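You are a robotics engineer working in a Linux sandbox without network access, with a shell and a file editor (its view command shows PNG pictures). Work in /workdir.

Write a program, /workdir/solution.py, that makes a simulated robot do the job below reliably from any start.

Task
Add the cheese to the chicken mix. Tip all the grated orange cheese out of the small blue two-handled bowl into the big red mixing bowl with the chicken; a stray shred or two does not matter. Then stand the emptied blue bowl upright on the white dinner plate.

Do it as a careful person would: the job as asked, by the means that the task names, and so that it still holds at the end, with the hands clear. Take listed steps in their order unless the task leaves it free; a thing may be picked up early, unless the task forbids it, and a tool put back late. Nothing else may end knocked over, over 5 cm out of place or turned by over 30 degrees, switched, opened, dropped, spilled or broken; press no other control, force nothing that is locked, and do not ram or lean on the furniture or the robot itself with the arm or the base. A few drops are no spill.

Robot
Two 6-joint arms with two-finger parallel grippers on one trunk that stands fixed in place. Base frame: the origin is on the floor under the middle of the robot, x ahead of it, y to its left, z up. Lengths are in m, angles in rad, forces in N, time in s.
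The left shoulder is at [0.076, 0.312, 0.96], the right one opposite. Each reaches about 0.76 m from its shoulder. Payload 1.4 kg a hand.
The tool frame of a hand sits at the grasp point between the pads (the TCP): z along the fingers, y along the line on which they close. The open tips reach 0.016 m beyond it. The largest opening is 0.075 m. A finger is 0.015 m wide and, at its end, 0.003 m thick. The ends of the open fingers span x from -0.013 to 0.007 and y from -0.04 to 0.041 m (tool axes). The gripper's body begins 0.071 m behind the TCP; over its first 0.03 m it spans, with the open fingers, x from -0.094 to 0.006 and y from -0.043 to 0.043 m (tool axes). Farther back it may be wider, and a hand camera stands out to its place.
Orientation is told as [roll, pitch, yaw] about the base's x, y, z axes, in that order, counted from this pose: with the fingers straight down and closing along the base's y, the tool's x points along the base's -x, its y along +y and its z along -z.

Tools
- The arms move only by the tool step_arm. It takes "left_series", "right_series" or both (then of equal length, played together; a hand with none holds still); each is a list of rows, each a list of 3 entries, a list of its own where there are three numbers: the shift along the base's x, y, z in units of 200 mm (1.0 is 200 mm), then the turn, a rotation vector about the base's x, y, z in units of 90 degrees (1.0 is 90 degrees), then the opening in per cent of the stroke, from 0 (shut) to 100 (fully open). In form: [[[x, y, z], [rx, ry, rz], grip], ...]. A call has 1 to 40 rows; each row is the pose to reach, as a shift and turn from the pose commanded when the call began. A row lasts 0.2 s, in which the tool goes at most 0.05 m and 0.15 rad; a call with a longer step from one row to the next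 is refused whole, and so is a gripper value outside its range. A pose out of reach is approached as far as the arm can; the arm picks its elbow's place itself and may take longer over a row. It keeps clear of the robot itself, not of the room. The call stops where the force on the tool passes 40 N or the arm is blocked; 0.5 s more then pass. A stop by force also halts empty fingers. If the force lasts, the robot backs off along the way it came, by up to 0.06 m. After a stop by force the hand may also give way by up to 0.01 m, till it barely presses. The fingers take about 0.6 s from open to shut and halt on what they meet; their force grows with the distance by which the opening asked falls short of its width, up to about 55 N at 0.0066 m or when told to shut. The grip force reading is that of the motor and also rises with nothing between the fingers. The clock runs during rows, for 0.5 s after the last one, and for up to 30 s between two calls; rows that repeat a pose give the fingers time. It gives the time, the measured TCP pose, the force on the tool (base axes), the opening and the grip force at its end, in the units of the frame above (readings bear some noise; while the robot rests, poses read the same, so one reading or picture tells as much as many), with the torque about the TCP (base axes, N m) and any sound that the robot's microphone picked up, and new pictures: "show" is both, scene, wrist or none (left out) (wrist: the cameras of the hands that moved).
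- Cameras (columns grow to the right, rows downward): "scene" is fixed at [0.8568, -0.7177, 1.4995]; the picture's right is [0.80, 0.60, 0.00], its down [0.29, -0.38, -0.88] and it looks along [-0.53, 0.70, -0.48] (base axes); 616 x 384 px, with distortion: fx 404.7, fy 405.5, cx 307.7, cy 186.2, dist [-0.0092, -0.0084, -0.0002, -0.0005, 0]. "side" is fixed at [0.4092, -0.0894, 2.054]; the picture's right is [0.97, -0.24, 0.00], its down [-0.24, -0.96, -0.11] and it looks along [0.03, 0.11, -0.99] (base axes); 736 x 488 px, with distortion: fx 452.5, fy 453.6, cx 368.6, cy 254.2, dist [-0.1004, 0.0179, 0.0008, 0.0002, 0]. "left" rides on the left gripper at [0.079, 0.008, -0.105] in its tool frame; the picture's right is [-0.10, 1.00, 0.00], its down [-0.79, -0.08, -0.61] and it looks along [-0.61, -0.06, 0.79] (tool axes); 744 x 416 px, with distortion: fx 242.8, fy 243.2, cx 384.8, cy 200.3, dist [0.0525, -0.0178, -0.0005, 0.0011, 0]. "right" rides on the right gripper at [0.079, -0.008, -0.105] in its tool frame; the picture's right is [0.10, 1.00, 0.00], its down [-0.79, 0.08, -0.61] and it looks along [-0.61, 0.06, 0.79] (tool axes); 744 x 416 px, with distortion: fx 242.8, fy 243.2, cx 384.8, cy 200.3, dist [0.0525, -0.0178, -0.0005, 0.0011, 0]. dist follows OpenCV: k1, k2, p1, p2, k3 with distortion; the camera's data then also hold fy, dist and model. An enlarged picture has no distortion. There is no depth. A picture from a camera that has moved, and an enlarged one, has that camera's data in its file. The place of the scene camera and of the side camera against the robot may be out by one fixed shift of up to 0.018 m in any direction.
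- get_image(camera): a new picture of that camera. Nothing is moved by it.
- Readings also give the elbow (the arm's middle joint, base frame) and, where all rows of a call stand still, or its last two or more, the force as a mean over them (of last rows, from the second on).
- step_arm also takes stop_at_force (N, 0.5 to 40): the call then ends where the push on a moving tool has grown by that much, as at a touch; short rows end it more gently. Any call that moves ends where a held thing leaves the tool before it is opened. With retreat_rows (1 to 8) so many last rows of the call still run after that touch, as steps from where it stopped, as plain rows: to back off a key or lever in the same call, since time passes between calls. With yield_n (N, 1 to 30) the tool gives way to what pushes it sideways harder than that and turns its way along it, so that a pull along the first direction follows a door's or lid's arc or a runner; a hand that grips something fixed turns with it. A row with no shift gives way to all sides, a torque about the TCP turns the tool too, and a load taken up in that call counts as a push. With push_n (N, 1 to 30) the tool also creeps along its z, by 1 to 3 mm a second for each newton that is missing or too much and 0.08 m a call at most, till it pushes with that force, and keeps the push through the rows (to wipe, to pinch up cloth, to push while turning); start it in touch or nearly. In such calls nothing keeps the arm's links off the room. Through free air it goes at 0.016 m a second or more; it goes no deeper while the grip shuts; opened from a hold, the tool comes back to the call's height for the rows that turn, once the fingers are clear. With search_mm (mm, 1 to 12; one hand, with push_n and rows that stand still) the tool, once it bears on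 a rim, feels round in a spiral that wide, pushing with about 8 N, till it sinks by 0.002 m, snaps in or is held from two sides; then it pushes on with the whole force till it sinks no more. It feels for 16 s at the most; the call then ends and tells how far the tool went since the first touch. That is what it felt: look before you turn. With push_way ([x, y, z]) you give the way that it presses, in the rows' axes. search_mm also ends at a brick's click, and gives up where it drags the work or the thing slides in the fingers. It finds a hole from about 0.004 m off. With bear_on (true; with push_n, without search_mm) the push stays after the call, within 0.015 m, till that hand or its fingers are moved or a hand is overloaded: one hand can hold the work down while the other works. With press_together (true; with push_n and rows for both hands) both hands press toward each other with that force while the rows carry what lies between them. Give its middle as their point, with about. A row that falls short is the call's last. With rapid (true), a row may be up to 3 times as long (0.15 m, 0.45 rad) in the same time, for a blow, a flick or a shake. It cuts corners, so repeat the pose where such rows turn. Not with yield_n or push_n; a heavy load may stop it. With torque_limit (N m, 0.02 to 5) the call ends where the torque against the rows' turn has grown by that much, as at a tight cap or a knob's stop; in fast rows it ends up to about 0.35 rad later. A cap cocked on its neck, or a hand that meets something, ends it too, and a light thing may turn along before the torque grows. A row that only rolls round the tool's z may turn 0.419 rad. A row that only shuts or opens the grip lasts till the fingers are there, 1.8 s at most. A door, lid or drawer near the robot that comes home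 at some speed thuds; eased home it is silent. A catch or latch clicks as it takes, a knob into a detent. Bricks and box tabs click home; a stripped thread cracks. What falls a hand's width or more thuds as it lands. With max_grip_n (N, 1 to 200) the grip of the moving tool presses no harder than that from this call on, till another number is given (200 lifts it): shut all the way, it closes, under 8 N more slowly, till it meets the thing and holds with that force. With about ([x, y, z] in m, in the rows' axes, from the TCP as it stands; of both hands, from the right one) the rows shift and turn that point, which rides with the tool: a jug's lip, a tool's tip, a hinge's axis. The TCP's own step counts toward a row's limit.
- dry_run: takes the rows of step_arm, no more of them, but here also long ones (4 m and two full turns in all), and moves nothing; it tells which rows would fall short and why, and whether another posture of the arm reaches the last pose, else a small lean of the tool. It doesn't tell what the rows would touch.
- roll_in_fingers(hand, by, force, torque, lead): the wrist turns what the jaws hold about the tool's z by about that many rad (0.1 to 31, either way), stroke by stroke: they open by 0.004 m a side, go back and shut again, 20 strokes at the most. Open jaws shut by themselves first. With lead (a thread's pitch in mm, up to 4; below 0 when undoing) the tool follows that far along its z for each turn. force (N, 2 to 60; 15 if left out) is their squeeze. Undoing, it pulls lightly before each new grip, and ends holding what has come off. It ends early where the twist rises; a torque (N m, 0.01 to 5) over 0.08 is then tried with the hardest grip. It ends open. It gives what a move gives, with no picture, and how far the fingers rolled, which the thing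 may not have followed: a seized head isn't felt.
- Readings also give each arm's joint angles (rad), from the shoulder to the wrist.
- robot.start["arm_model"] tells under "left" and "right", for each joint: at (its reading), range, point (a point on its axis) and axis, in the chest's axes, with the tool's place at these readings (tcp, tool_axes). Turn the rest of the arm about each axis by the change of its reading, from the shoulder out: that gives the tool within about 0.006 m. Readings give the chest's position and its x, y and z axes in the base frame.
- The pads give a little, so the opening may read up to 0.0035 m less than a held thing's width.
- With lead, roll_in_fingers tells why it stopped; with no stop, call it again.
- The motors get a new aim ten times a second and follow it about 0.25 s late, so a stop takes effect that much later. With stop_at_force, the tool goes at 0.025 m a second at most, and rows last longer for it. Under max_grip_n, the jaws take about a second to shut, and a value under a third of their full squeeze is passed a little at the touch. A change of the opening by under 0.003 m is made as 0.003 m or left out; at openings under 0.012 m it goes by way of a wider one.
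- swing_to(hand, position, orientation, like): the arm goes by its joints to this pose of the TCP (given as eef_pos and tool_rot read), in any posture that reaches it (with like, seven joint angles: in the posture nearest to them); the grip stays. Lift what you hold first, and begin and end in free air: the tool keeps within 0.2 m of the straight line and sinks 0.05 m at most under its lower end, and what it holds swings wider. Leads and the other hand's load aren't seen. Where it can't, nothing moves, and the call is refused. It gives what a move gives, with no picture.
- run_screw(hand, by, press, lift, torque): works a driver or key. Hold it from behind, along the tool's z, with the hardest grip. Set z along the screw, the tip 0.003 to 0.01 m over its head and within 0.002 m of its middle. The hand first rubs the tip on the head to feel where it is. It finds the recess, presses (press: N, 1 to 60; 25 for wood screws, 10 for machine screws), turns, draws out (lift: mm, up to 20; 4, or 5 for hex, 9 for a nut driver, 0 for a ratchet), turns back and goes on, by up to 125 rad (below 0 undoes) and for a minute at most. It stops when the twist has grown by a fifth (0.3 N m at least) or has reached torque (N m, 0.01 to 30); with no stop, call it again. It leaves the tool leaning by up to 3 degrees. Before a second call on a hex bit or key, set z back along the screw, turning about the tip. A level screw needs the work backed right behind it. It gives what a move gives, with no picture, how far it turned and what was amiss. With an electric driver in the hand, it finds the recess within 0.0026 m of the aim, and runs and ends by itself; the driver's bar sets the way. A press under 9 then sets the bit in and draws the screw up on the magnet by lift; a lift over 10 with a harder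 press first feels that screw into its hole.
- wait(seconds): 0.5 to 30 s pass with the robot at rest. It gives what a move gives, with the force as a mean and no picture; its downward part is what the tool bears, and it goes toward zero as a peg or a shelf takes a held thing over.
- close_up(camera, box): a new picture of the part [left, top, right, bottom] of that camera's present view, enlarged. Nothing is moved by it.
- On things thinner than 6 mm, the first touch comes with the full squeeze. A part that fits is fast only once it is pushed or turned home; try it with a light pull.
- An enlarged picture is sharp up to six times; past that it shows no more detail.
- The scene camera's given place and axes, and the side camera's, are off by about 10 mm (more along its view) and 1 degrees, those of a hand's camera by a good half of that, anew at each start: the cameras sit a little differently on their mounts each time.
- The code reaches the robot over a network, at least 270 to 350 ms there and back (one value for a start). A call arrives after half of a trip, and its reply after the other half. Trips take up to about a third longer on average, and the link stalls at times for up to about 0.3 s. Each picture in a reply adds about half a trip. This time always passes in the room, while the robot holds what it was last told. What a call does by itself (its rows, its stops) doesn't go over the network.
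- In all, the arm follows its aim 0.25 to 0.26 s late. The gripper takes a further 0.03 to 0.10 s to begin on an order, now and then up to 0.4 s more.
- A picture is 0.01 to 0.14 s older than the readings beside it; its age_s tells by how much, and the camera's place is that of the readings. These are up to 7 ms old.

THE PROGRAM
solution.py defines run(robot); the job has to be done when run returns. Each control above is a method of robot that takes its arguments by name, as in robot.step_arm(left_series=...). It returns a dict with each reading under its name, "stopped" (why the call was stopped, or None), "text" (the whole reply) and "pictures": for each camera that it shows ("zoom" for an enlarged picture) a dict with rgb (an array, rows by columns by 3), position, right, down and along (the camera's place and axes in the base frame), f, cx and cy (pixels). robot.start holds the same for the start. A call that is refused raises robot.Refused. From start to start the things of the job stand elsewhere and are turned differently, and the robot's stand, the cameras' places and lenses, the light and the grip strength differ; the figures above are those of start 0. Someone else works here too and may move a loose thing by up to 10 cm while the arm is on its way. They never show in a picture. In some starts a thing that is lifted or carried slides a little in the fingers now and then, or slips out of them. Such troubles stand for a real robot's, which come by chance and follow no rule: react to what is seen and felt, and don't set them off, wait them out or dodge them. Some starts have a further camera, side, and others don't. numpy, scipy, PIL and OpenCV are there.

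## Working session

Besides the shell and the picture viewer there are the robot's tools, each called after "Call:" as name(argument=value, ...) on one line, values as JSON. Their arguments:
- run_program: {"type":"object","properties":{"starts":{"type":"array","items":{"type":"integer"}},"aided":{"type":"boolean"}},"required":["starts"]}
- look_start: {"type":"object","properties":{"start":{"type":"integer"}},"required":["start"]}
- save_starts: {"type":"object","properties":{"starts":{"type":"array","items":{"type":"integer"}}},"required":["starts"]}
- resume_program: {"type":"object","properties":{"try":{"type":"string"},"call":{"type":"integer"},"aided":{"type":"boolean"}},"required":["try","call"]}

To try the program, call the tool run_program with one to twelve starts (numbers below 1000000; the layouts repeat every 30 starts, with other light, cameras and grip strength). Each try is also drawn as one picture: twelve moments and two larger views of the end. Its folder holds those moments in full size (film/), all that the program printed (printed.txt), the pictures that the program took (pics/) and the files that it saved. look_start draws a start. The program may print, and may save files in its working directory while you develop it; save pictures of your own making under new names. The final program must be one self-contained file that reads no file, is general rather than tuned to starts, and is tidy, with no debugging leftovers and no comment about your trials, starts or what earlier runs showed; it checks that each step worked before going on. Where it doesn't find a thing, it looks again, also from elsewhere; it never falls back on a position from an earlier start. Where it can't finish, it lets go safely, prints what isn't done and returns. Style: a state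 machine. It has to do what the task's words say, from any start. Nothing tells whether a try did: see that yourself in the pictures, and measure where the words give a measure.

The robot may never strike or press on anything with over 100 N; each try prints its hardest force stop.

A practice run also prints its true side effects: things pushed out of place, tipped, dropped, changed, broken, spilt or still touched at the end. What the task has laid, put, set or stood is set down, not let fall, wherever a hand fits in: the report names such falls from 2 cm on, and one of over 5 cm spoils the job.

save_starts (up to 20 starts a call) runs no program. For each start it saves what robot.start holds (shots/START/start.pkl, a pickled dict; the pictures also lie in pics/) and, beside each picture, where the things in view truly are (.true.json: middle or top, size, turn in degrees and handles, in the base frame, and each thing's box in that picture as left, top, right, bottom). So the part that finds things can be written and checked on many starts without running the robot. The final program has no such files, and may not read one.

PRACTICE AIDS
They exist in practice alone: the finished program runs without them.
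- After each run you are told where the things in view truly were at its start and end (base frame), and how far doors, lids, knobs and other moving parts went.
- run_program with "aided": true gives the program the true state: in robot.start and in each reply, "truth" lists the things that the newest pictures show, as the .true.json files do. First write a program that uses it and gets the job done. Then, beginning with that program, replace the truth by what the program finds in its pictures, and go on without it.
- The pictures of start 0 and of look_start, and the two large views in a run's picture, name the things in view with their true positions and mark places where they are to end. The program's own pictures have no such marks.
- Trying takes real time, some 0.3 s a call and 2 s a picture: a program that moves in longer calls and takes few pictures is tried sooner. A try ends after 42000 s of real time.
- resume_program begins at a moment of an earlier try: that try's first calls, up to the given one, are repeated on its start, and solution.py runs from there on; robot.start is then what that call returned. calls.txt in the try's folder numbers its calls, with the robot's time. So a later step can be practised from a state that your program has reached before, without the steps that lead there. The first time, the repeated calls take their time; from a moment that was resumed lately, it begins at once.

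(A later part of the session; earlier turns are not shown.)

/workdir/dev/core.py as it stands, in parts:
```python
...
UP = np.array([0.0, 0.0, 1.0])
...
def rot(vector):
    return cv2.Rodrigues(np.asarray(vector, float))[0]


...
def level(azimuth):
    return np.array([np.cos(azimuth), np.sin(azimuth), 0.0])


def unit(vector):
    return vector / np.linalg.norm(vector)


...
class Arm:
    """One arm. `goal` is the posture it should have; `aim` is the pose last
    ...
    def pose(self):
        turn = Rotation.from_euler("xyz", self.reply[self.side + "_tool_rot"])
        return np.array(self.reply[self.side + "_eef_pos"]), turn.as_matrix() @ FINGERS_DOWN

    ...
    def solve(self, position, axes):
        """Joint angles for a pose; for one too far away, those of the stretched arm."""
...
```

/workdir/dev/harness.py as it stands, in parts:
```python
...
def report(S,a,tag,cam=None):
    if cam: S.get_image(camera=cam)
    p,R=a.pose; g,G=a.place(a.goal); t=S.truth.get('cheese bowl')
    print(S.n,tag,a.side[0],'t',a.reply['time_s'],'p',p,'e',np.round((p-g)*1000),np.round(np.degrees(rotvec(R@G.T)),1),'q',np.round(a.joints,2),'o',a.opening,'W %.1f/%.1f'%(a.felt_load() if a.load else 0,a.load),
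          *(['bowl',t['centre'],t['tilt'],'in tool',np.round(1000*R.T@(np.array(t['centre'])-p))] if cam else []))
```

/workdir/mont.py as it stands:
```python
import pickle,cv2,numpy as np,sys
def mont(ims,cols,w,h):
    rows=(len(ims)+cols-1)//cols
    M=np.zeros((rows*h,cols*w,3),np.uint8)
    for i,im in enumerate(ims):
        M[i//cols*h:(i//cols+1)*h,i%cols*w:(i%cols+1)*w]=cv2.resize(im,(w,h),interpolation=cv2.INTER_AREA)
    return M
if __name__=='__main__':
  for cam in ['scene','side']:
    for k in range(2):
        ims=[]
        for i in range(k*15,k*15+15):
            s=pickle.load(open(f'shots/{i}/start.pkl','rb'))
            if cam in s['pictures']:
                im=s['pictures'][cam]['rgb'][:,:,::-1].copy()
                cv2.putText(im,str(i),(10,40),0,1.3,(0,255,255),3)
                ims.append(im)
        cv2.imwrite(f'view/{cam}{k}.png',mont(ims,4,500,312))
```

View /workdir/view/a.png

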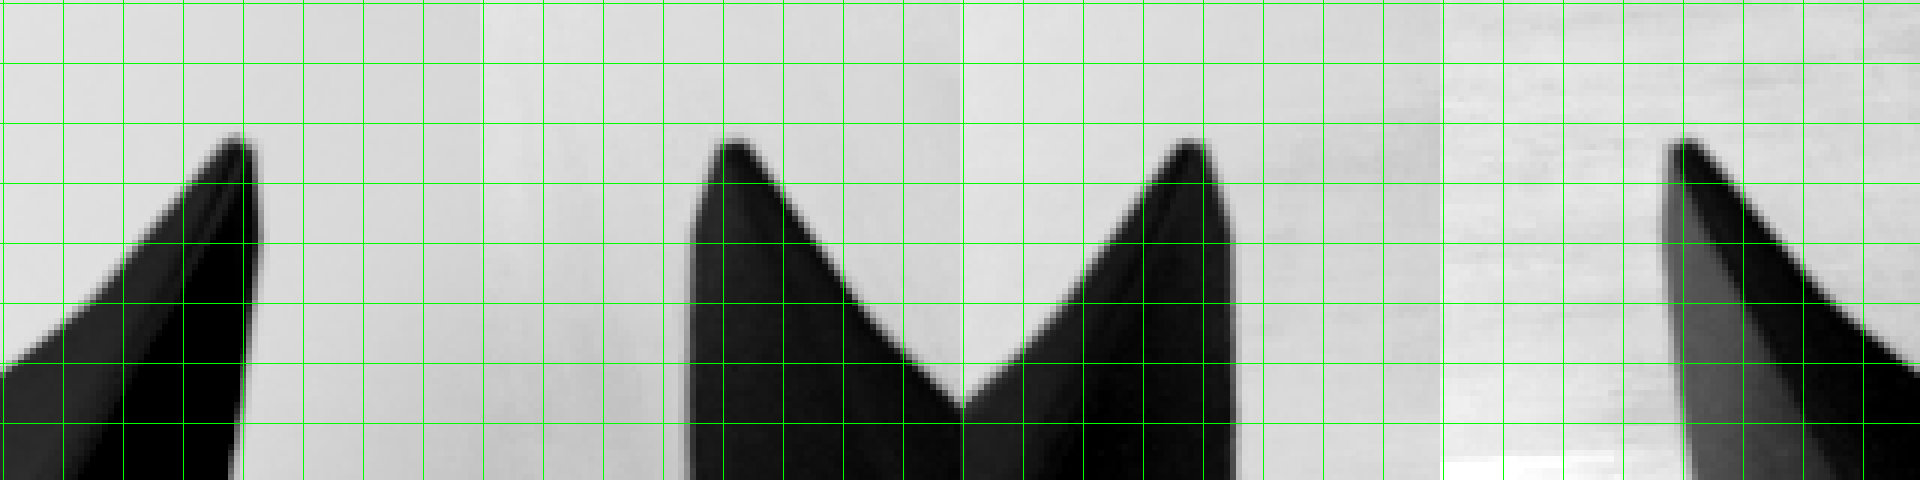

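```bash
cd /workdir; cat > dev/vision.py <<'EOF'


# ---------------------------------------------------------------- vision

COUNTER_Z = 0.91
WALL_RADIUS = 0.057
CHEESE_BOWL = np.array([[0.059, 0.0], [0.059, 0.066], [0.053, 0.072]])
MIXING_BOWL = np.array([[0.1375, 0.0], [0.1375, 0.008], [0.112, 0.06], [0.095, 0.088], [0.065, 0.112]])
PLATE = np.array([[0.134, 0.0]])
CIRCLE = np.array([level(a) for a in np.linspace(0, 2 * np.pi, 60, endpoint=False)])
BEARINGS = np.array([level(a)[:2] for a in np.linspace(0, 2 * np.pi, 120, endpoint=False)])


def upright_on(axis):
    """The least turn that takes the vertical to the axis."""
    normal = np.cross(UP, axis)
    return rot(normal * np.arctan2(np.linalg.norm(normal), axis[2]) / (np.linalg.norm(normal) + 1e-12))


class View:
    """An undistorted picture with its camera, and its colours against the room's grey."""

    def __init__(self, picture, shift=0.0):
        self.lens = np.array([[picture["f"], 0, picture["cx"]],
                              [0, picture.get("fy", picture["f"]), picture["cy"]], [0, 0, 1]])
        self.position = np.array(picture["position"]) + shift
        self.axes = np.array([picture["right"], picture["down"], picture["along"]])
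        rgb = np.asarray(picture["rgb"], np.float32) + 8
        rgb = cv2.undistort(rgb, self.lens, np.array(picture.get("dist", [0.0] * 5)))
        self.valid = cv2.erode(np.uint8(rgb.min(axis=2) >= 7.9), np.ones((7, 7)), borderValue=0) > 0
        logs = np.log(cv2.GaussianBlur(np.maximum(rgb, 8), (0, 0), 0.8))
        light = logs.mean(axis=2)
        red, blue = logs[..., 0] - logs[..., 1], logs[..., 2] - logs[..., 1]
        grey = self.valid & (light > np.percentile(light, 40)) & (light < np.log(245)) & (np.hypot(red, blue) < 0.3)
        if not grey.any():
            grey = self.valid
        self.light, self.red, self.blue = (c - np.median(c[grey]) for c in (light, red, blue))

    def project(self, points):
        seen = (np.asarray(points) - self.position) @ self.axes.T @ self.lens.T
        return seen[..., :2] / np.maximum(seen[..., 2:], 0.01)

    def ray(self, pixel):
        return unit(self.axes.T @ np.linalg.solve(self.lens, [pixel[0], pixel[1], 1.0]))

    def hull(self, points):
        """Mask of the convex body with these corners."""
        mask = np.zeros(self.valid.shape, np.uint8)
        corners = np.clip(self.project(points), -5000, 5000).astype(np.float32)
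        cv2.fillConvexPoly(mask, np.round(cv2.convexHull(corners)).astype(np.int32), 1)
        return mask > 0

    def is_blue(self):
        return (self.blue - self.red > 0.2) & (self.blue > 0.03) & (self.blue < 0.5) & (self.red < -0.05)

    def is_red(self):
        return (self.red > 0.55) & (self.blue > -0.2)

    def is_orange(self):
        return (self.red > 0.1) & (self.blue < -0.45)

    def is_black(self):
        return (self.light < -0.8) & (np.hypot(self.red, self.blue) < 0.17)


def camera_shift(arm, replies):
    """Where the hand's camera really sits against its open fingertips, in tool axes; None if unclear."""
    tips = np.array([[0.006, side * (arm.opening / 2 + 0.002), 0.016] for side in (-1, 1)])
    position, axes = arm.pose
    views = [View(reply["pictures"][arm.side]) for reply in replies]
    view = views[-1]
    expected = view.project(position + tips @ axes.T)
    across = unit(expected[1] - expected[0])
    found = []
    for side, pixel in zip((-1, 1), expected):
        wedge = np.array([[-2, 0], [-5, 16], [-5, 28], [21, 28], [2, 0]]) @ [side * across, [-across[1], across[0]]]
        finger = np.zeros((81, 81), np.uint8)
        cv2.fillPoly(finger, [np.round(wedge + 40).astype(np.int32)], 1)
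        around = cv2.dilate(finger, np.ones((7, 7))) - finger
        finger[62:] = around[62:] = 0
        kernel = np.float32(around / around.sum() - finger / finger.sum())
        corner = np.round(pixel).astype(int) - 32
        match = sum(cv2.filter2D(v.light, -1, kernel) for v in views)[corner[1]:corner[1] + 65, corner[0]:corner[0] + 65]
        found.append(corner + cv2.minMaxLoc(match)[3])
    fit = least_squares(lambda shift: (view.project(position + (tips - shift) @ axes.T) - found).ravel(), np.zeros(3))
    return fit.x if np.abs(fit.fun).max() < 4 and np.linalg.norm(fit.x) < 0.03 else None


class Body:
    """A round vessel: rings of (radius, depth under the rim), the rim's middle, the axis."""

    def __init__(self, rings, centre, axis=UP, support=0.0):
        self.rings, self.centre, self.axis, self.support = rings, np.array(centre, float), np.array(axis, float), support

    def points(self):
        circle = CIRCLE @ upright_on(self.axis).T
        return np.vstack([self.centre + radius * circle - depth * self.axis for radius, depth in self.rings])

    def outside(self, view, pixels):
        """How far each pixel lies outside the body's outline."""
        reach = (view.project(self.points()) @ BEARINGS.T).max(axis=0)
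        return (pixels @ BEARINGS.T - reach).max(axis=1)

    def fitted(self, view, pixels, tilt_doubt=0.07, scales=(10, 4, 1.5)):
        """This body, shifted and tilted till its outline runs through the pixels."""
        plane = upright_on(self.axis)

        def moved(x):
            return Body(self.rings, self.centre + x[:3], unit(plane @ [x[3], x[4], 1.0]))

        def misfit(x, scale):
            gaps = moved(x).outside(view, some)
            gaps = np.sign(gaps) * scale * np.sqrt(np.log1p((gaps / scale) ** 2))
            return np.concatenate([gaps * np.sqrt(30 / len(some)), x[:3] / 0.05, x[3:] / tilt_doubt])

        some, x = pixels[::1 + len(pixels) // 250], np.zeros(5)
        for scale in scales:
            x = least_squares(misfit, x, args=(scale,), x_scale=[0.01, 0.01, 0.01, 0.1, 0.1], max_nfev=20).x
        body = moved(x)
        outline = cv2.convexHull(np.float32(view.project(body.points())))
        length = cv2.arcLength(outline, True)
        body.support = float(np.sum(np.abs(body.outside(view, pixels)) < 1.5 + length / 600) * 1.1 / length)
        return body


def blobs(view, mask, smallest=250):
    """For each patch of the mask: its middle, its area and the free part of its outline."""
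    mask = cv2.morphologyEx(np.uint8(mask & view.valid), cv2.MORPH_CLOSE, np.ones((3, 3)))
    hidden = cv2.dilate(np.uint8(~view.valid), np.ones((5, 5))) > 0
    for outline in cv2.findContours(mask, cv2.RETR_EXTERNAL, cv2.CHAIN_APPROX_NONE)[0]:
        moments = cv2.moments(cv2.convexHull(outline))
        pixels = outline[:, 0]
        pixels = pixels[~hidden[pixels[:, 1], pixels[:, 0]]]
        if cv2.contourArea(outline) > smallest and len(pixels) > 30:
            yield np.array([moments["m10"], moments["m01"]]) / moments["m00"], moments["m00"], np.float64(pixels)


def standing(view, rings, mask):
    """Vessels of this shape that stand on the counter, the best match first."""
    height, found = rings[-1, 1], []
    for middle, area, pixels in blobs(view, mask):
        ray = view.ray(middle)
        if ray[2] > -0.15:
            continue
        centre = view.position + ray * (COUNTER_Z + 0.6 * height - view.position[2]) / ray[2]
        guess = Body(rings, centre + 0.4 * height * UP)
        if 0.3 < area / max(view.hull(guess.points()).sum(), 1) < 2.2:
            found.append(guess.fitted(view, pixels))
    return sorted(found, key=lambda body: -body.support)


def near(view, guess, mask, tilt_doubt=0.15):
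    """The vessel that covers most of the guess's outline, or None."""
    inside = view.hull(guess.points())
    count, labels = cv2.connectedComponents(cv2.morphologyEx(np.uint8(mask), cv2.MORPH_CLOSE, np.ones((3, 3))))
    shares = np.bincount(labels[inside], minlength=count)
    shares[0] = 0
    if shares.max() < 0.15 * max(inside.sum(), 500):
        return None
    patches = [pixels for _, _, pixels in blobs(view, (shares > 0.1 * shares.max())[labels])]
    return guess.fitted(view, np.vstack(patches), tilt_doubt) if patches else None
EOF
cat > lib.py <<'EOF'
exec(open('/workdir/dev/core.py').read()); exec(open('/workdir/dev/vision.py').read())
import pickle,glob,time,json
from mont import mont
np.set_printoptions(precision=4,suppress=True,linewidth=170)
class Fake:
    def __init__(s,r): s.start=r
def load(run):
    log=pickle.load(open(glob.glob('runs/'+run+'*')[0]+'/log.pkl','rb')); out=[]; st={}
    for i,e in enumerate(log):
        r=e[-1]; st=dict(st,**r); st['pictures']=r.get('pictures') or {}; st['truth']=r.get('truth'); out.append(st)
    return out
def img(pic):
    v=View(pic); return np.ascontiguousarray(cv2.undistort(pic['rgb'],v.lens,np.array(pic.get('dist',[0.]*5)))[:,:,::-1])
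def draw(im,v,b,col=(0,255,0)):
    P=v.project(b.points()); cv2.polylines(im,[np.round(cv2.convexHull(np.float32(P))*16).astype(np.int32)],True,col,1,cv2.LINE_AA,4)
    cv2.polylines(im,[np.round(P[:60]*16).astype(np.int32)],True,col,1,cv2.LINE_AA,4)
def shifts(L):
    out={}
    for s in ('left','right'):
        rs=[r for r in L if s in r['pictures'] and r[s+'_opening']>0.074][:2]
        out[s]=camera_shift(Arm(Fake(rs[-1]),s),rs)
    return out
def view(r,cam,sh):
    if cam in sh: return View(r['pictures'][cam],Arm(Fake(r),cam).pose[1]@sh[cam])
    return View(r['pictures'][cam])
EOF
cat > t1.py <<'EOF'
from lib import *
import sys
ims=[]
for run in sys.argv[1:]:
    L=load(run); sh=shifts(L); print(run,sh)
    for i,r in enumerate(L):
        if 'right' not in r['pictures']: continue
        T={t['name']:t for t in r['truth'] or []}
        if 'cheese bowl' not in T: continue
        t=T['cheese bowl']; c=np.array(t['centre']); v=view(r,'right',sh); p,R=Arm(Fake(r),'right').pose; t0=time.time()
        if c[2]<0.95 and r['right_opening']>0.07: b=(standing(v,CHEESE_BOWL,v.is_blue()) or [None])[0]
        elif c[2]<0.95: b=near(v,Body(CHEESE_BOWL,c+0.036*UP),v.is_blue())
        else:
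            ax=R@[-np.sin(0.72),0,-np.cos(0.72)]; b=near(v,Body(CHEESE_BOWL,p+R@[0,0.057,0]+0.018*ax,ax),v.is_blue())
        im=img(r['pictures']['right']); im[v.is_blue()&(cv2.erode(np.uint8(v.is_blue()),np.ones((3,3)))==0)]=(0,0,255)
        if b:
            draw(im,v,b); print(i,'o',r['right_opening'],'err',np.round((b.centre-0.036*b.axis-c)*1000),'axis',np.round(np.degrees(b.axis[:2]),1),t['tilt'],'sup %.2f'%b.support,'tool',np.round(R.T@(b.centre-p)*1000,1),np.round(R.T@b.axis,2),'%.1fs'%(time.time()-t0))
        else: print(i,None)
        cv2.putText(im,f'{run} {i}',(5,400),0,0.7,(0,255,255),2); ims.append(im[:,100:744])
cv2.imwrite('view/a.png',mont(ims[:12],3,644,416))
EOF
python t1.py 012_start0 010_start4 007_start5 007_start15
```

```text
012_start0 {'left': array([ 0.0043,  0.0003, -0.0016]), 'right': array([-0.0036,  0.0066,  0.0023])}
0 None
1 o 0.0752 err [ 12.   9. -18.] axis [-4.2 -2.7] 0 sup 0.94 tool [-19.7  38.6 276.7] [-0.56 -0.05 -0.83] 0.4s
3 o 0.0752 err [ 10.   7. -10.] axis [-1.5 -1.4] 0 sup 0.54 tool [ 12.5  64.4 142.2] [-0.65 -0.03 -0.76] 0.2s
6 o 0.038 err [-4.  6. -7.] axis [-8.4 -0.1] 0 sup 0.37 tool [36.  60.9 32.5] [-0.56 -0.03 -0.83] 0.1s
8 o 0.038 err [  7.   4. -10.] axis [9.7 9.8] 0 sup 0.24 tool [ 6.9 70.  15.5] [-0.75  0.2  -0.63] 0.2s
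12 o 0.0068 err [ 8.  1. -5.] axis [-1.3 -3. ] 0 sup 0.68 tool [-9.6 56.7 -3.4] [-0.66 -0.03 -0.75] 0.2s
14 o 0.0064 err [ 9.  2. -4.] axis [-4.3  2.3] 4 sup 0.57 tool [-6.1 57.8 -3.4] [-0.59  0.02 -0.81] 0.2s
17 o 0.0036 err [ 16.   1. -10.] axis [-21.8  13.7] 17 sup 0.50 tool [-2.5 61.7 13. ] [-0.42  0.14 -0.9 ] 0.3s
32 o 0.0036 err [12.  6. -1.] axis [-43.6  -7.3] 133 sup 0.72 tool [-4.8 56.8  5.1] [-0.52 -0.01 -0.85] 0.2s
35 o 0.0036 err [12.  0. -5.] axis [-18.8   6.4] 18 sup 0.61 tool [-2.5 58.9  8.2] [-0.51  0.02 -0.86] 0.2s
010_start4 {'left': array([ 0.0054,  0.0057, -0.0017]), 'right': array([0.0001, 0.0022, 0.0085])}
0 None
1 o 0.0749 err [ 42. -14. -13.] axis [-3.3  1.9] 0 sup 0.66 tool [-83.5 -25.1 319.3] [-0.57  0.03 -0.82] 0.2s
3 o 0.0749 err [17. -7. -8.] axis [0.5 0.7] 0 sup 0.46 tool [ -7.1  64.8 143.8] [-0.63  0.01 -0.77] 0.3s
4 o 0.0381 err [ 19. -11.  -9.] axis [-5.5  6.2] 0 sup 0.51 tool [21.3 58.1 55.6] [-0.54  0.03 -0.84] 0.2s
5 o 0.0381 err [ 6.  1. -4.] axis [-3.   1.3] 0 sup 0.56 tool [ 7.3 60.2  4.8] [-0.6  -0.01 -0.8 ] 0.1s
7 o 0.0129 err [ 4. -1. -2.] axis [-2.2  0.5] 0 sup 0.60 tool [ -6.7  57.2 -11.6] [-0.62 -0.01 -0.79] 0.2s
8 o 0.0073 err [3. 1. 0.] axis [-0.9 -1.1] 1 sup 0.61 tool [-13.2  57.4 -11.3] [-0.64 -0.02 -0.77] 0.1s
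10 o 0.0073 err [ 5. -1. -1.] axis [2.3 1.8] 6 sup 0.65 tool [-12.6  57.8 -10.2] [-0.58 -0.01 -0.81] 0.1s
11 o 0.0073 err [0. 6. 9.] axis [-9.7 13.7] 18 sup 0.57 tool [-13.1  58.  -12.2] [-0.67  0.01 -0.74] 0.1s
12 o 0.0073 err [17.  9. 18.] axis [-40.7  10.9] 42 sup 0.57 tool [-15.6  53.3   0.6] [-0.48 -0.08 -0.87] 0.3s
14 o 0.0073 err [ 1.  6. 19.] axis [-48.   12.6] 59 sup 0.66 tool [-13.6  56.3  -9.6] [-0.59 -0.01 -0.8 ] 0.3s
16 o 0.0073 err [17. 17. 37.] axis [-55.7  -3.2] 71 sup 0.42 tool [-19.   51.1   8.5] [-0.45 -0.08 -0.89] 0.3s
18 o 0.0066 err [17. 23. 26.] axis [-56.5  -4.8] 76 sup 0.62 tool [-18.1  58.2  10.3] [-0.49  0.01 -0.87] 0.2s
20 o 0.0066 err [ 8. 15. 27.] axis [-56.9   1.8] 89 sup 0.57 tool [-18.8  57.8   4.6] [-0.64  0.08 -0.76] 0.2s
22 o 0.0066 err [ 1. 14. 27.] axis [-51.5 -11.6] 105 sup 0.44 tool [-15.4  58.5  -1.3] [-0.51  0.06 -0.86] 0.2s
24 o 0.0066 err [-6.  3. 24.] axis [-37.5 -12. ] 132 sup 0.69 tool [-13.2  58.2  -8.2] [-0.5   0.02 -0.86] 0.2s
27 o 0.0063 err [ 5.  2. 13.] axis [-34.4  24.3] 48 sup 0.63 tool [-15.   55.4  -6.2] [-0.51 -0.08 -0.86] 0.2s
007_start5 {'left': array([-0.0041, -0.0036,  0.0016]), 'right': array([-0.0081,  0.0007,  0.0016])}
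0 None
1 o 0.0749 err [ 302. -522.   24.] axis [-1.6  2.7] 0 sup 0.58 tool [-327.  -516.   461.4] [-0.59  0.05 -0.8 ] 0.3s
2 o 0.0749 err [ 444. -551.  -12.] axis [-7.4  7. ] 0 sup 0.50 tool [-483.1  136.6  542. ] [ 0.12  0.79 -0.6 ] 0.2s
3 o 0.0411 err [ 21.   6. -17.] axis [ 4.9 -4.9] 0 sup 0.32 tool [76.9  3.8 83. ] [-0.11  0.99  0.  ] 0.4s
5 o 0.0411 err [ 14.  12. -10.] axis [-0.  -7.7] 0 sup 0.19 tool [71.2  5.5 12.4] [-0.13  0.99 -0.09] 0.3s
6 o 0.0 err [ 18.  11. -13.] axis [-5.4 -3.5] 0 sup 0.24 tool [72.8  3.  12.5] [-0.04  0.98 -0.17] 0.3s
7 o 0.0 err [ 16.  12. -19.] axis [ 12.8 -10.5] 0 sup 0.21 tool [ 63.  -35.4  26.2] [-0.21  0.96  0.16] 0.3s
8 o 0.0 err [ 17.  12. -20.] axis [ 12.1 -10.4] 0 sup 0.23 tool [ 62.5 -37.   26.9] [-0.21  0.97  0.15] 0.2s
9 o 0.0 err [ 17.  12. -20.] axis [ 12.1 -10.5] 0 sup 0.22 tool [ 62.7 -37.2  26.8] [-0.21  0.97  0.15] 0.1s
10 o 0.0 err [ 17.  12. -20.] axis [ 12.2 -10.4] 0 sup 0.22 tool [ 63.  -37.5  26.7] [-0.21  0.97  0.16] 0.2s
11 o 0.0 err [13. 13. -9.] axis [11.3 -6.3] 0 sup 0.17 tool [ 67.8 -42.5  22.9] [-0.15  0.97  0.17] 0.1s
12 None
13 None
14 None
15 None
007_start15 {'left': array([ 0.0015,  0.0031, -0.0077]), 'right': array([-0.0003,  0.0023,  0.0033])}
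0 None
1 o 0.0749 err [ 34.  14. -74.] axis [-5.2 -3.8] 0 sup 0.63 tool [-101.5  -13.4  411.6] [-0.54 -0.07 -0.84] 0.3s
2 o 0.0749 err [ 468. -501.   18.] axis [-6.2  9.3] 0 sup 0.52 tool [-429.5  177.6  548.8] [ 0.17  0.79 -0.58] 0.2s
3 o 0.041 err [ 12.   7. -12.] axis [ 1.9 -5.1] 0 sup 0.34 tool [78.3  7.9 73.4] [-0.1   0.99 -0.05] 0.3s
5 o 0.041 err [11.  9. -6.] axis [-9.7 -0.8] 0 sup 0.23 tool [73.4  8.6 -5.1] [ 0.01  0.97 -0.24] 0.4s
6 o 0.0168 err [ 9.  9. -5.] axis [-16.7   1.4] 2 sup 0.22 tool [ 74.8  14.1 -10.7] [ 0.08  0.93 -0.37] 0.3s
7 o 0.0168 err [ 9.  9. -4.] axis [-2.6 -2.9] 3 sup 0.24 tool [70.8 15.4 -3. ] [-0.02  0.99 -0.16] 0.2s
8 o 0.0168 err [ 8.  9. -4.] axis [-14.8   1.2] 3 sup 0.23 tool [ 74.8  13.9 -10.5] [ 0.07  0.93 -0.36] 0.2s
9 o 0.0168 err [ 8.  9. -4.] axis [-14.4   1.6] 3 sup 0.22 tool [ 75.2  14.4 -10. ] [ 0.08  0.93 -0.35] 0.2s
10 o 0.0168 err [10.  8. -4.] axis [-2.8 -2.6] 3 sup 0.23 tool [71.1 15.6 -2.9] [-0.02  0.99 -0.16] 0.2s
11 o 0.0168 err [ 22. -15. -22.] axis [ -3.  -52.1] 3 sup 0.19 tool [ 15.  -23.    7.2] [-0.9   0.41 -0.18] 0.2s
12 o 0.0168 err [ 25. -13. -21.] axis [  0.2 -53.2] 6 sup 0.14 tool [ 15.9 -24.1  11.2] [-0.92  0.37 -0.12] 0.2s
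13 o 0.0168 err [ 24. -15. -19.] axis [ -4.  -49.5] 5 sup 0.18 tool [ 17.  -16.4   7.5] [-0.85  0.5  -0.18] 0.3s
14 o 0.0168 err [ 22. -17. -19.] axis [-27.7 -48. ] 5 sup 0.28 tool [ 17.8 -44.   -9.1] [-0.77 -0.25 -0.58] 0.2s
15 o 0.0168 err [ 24. -14. -20.] axis [ -2.1 -50.7] 5 sup 0.18 tool [ 17.2 -18.8   9. ] [-0.87  0.47 -0.15] 0.1s
```

View /workdir/view/a.png

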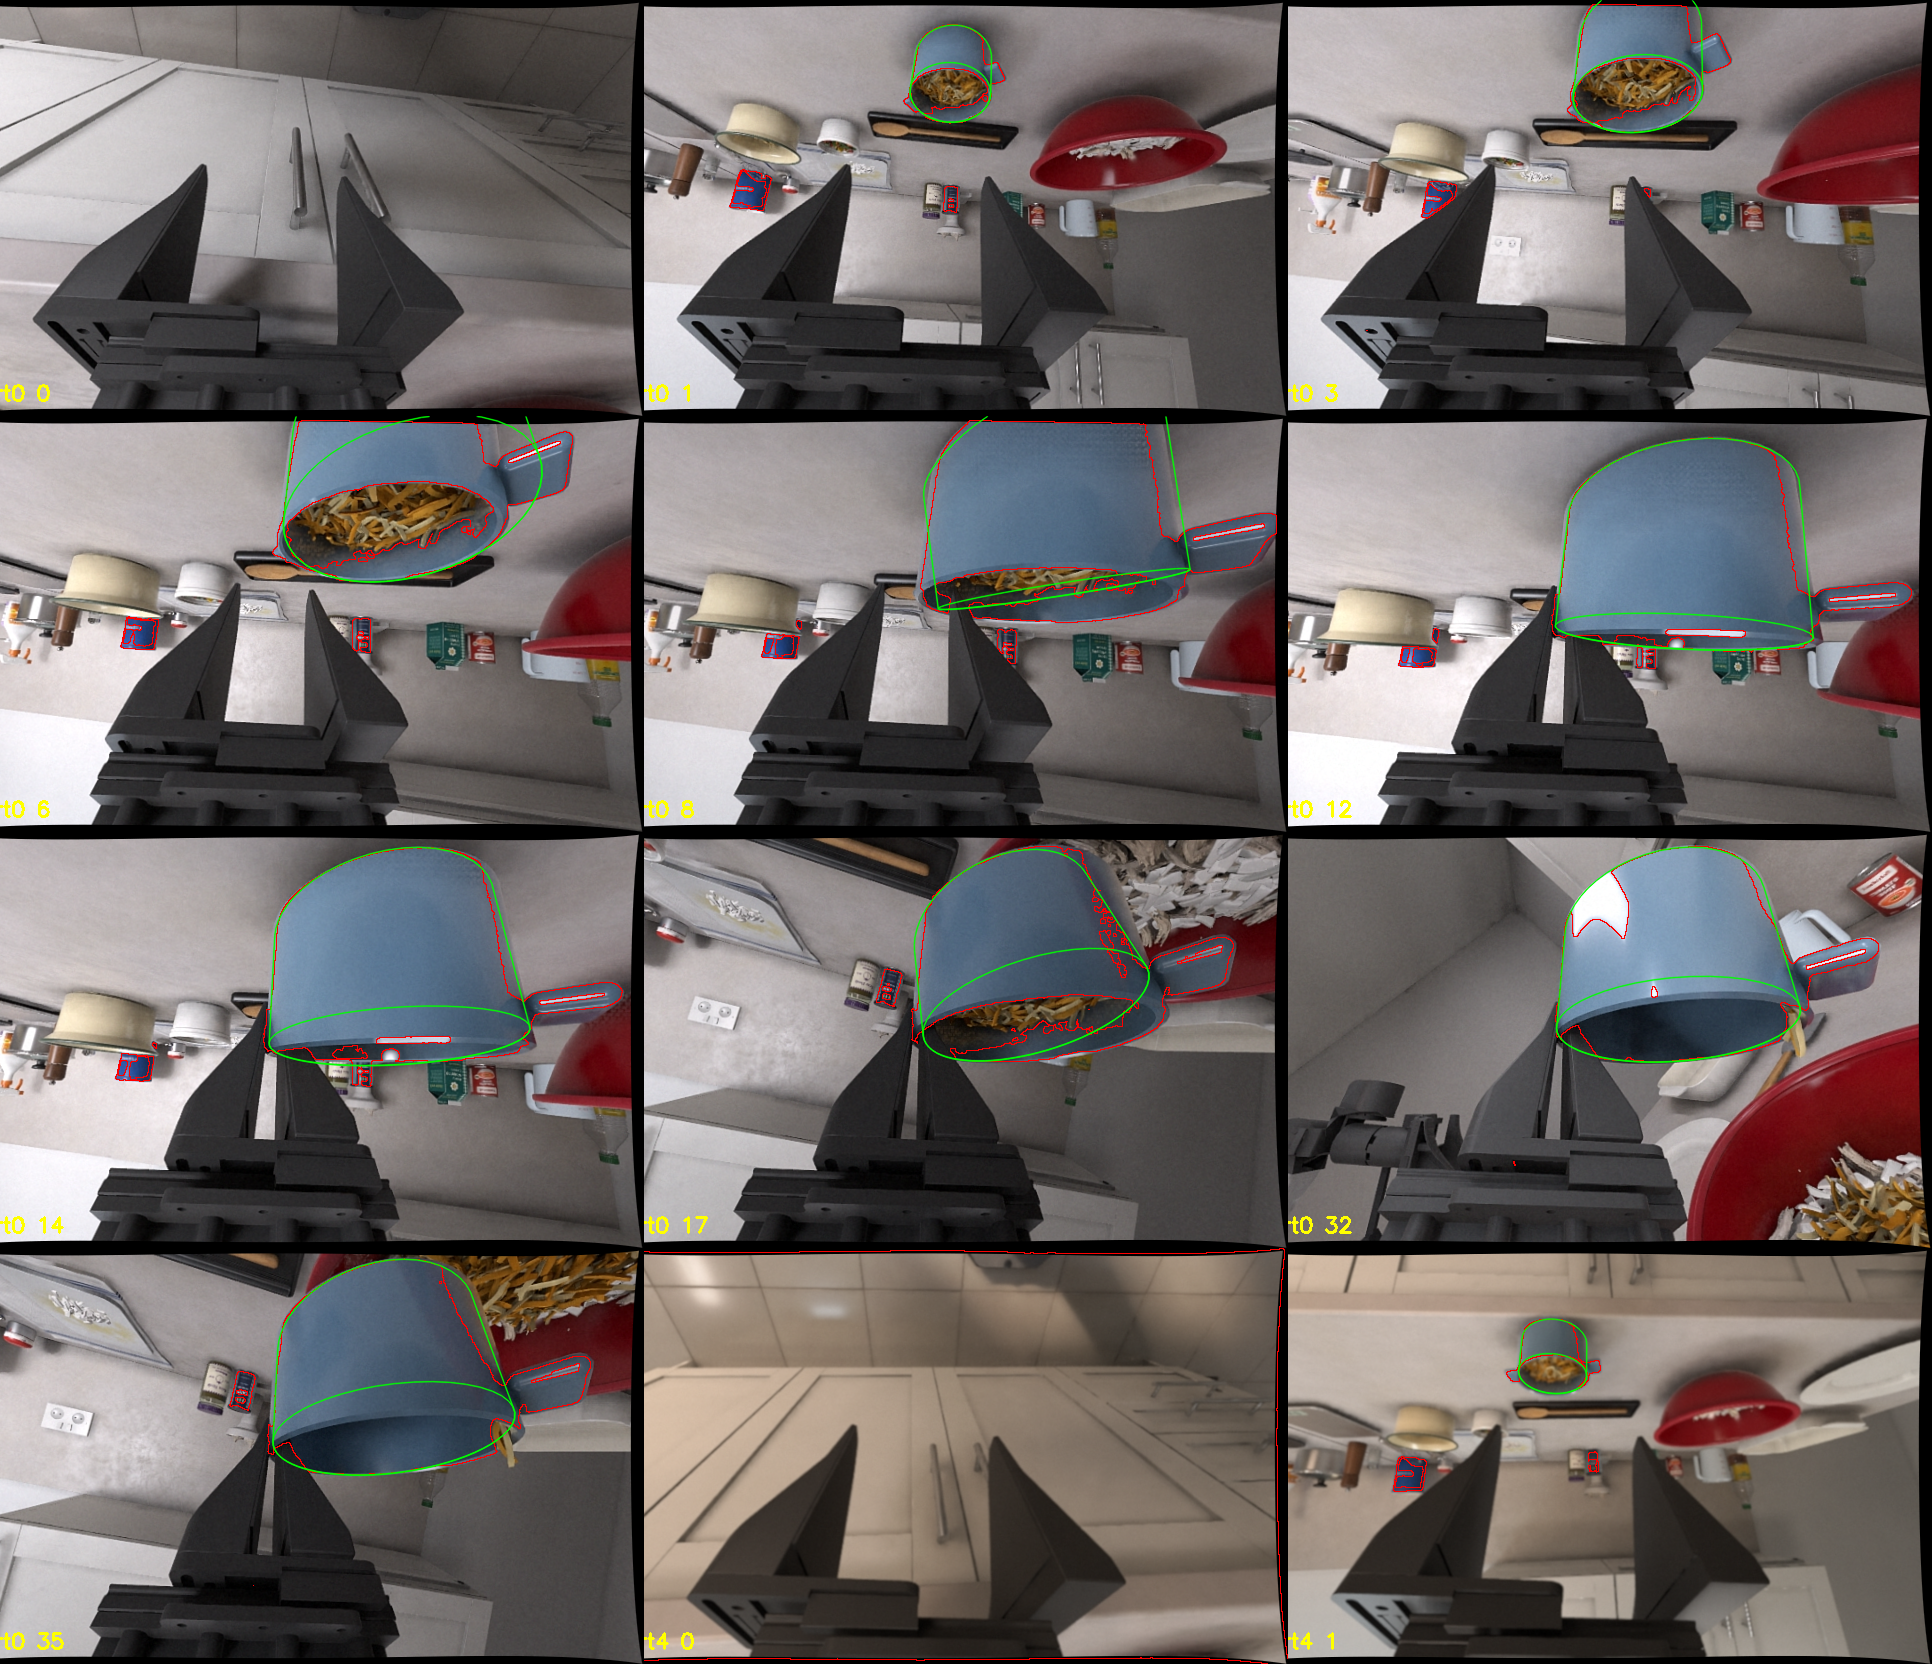

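```bash
cd /workdir; cat > t2.py <<'EOF'
from lib import *
ims=[]
for run,idx in [('012_start0',[8,17]),('010_start4',[5,24])]:
    L=load(run)
    for i in idx:
        r=L[i]; im=img(r['pictures']['right'])[0:260,350:740]; v=View(r['pictures']['right'])
        ims.append(cv2.resize(im,None,fx=2.4,fy=2.4,interpolation=cv2.INTER_CUBIC))
cv2.imwrite('view/a.png',mont(ims,2,936,624))
EOF
python t2.py
```

```text
(no output)
```

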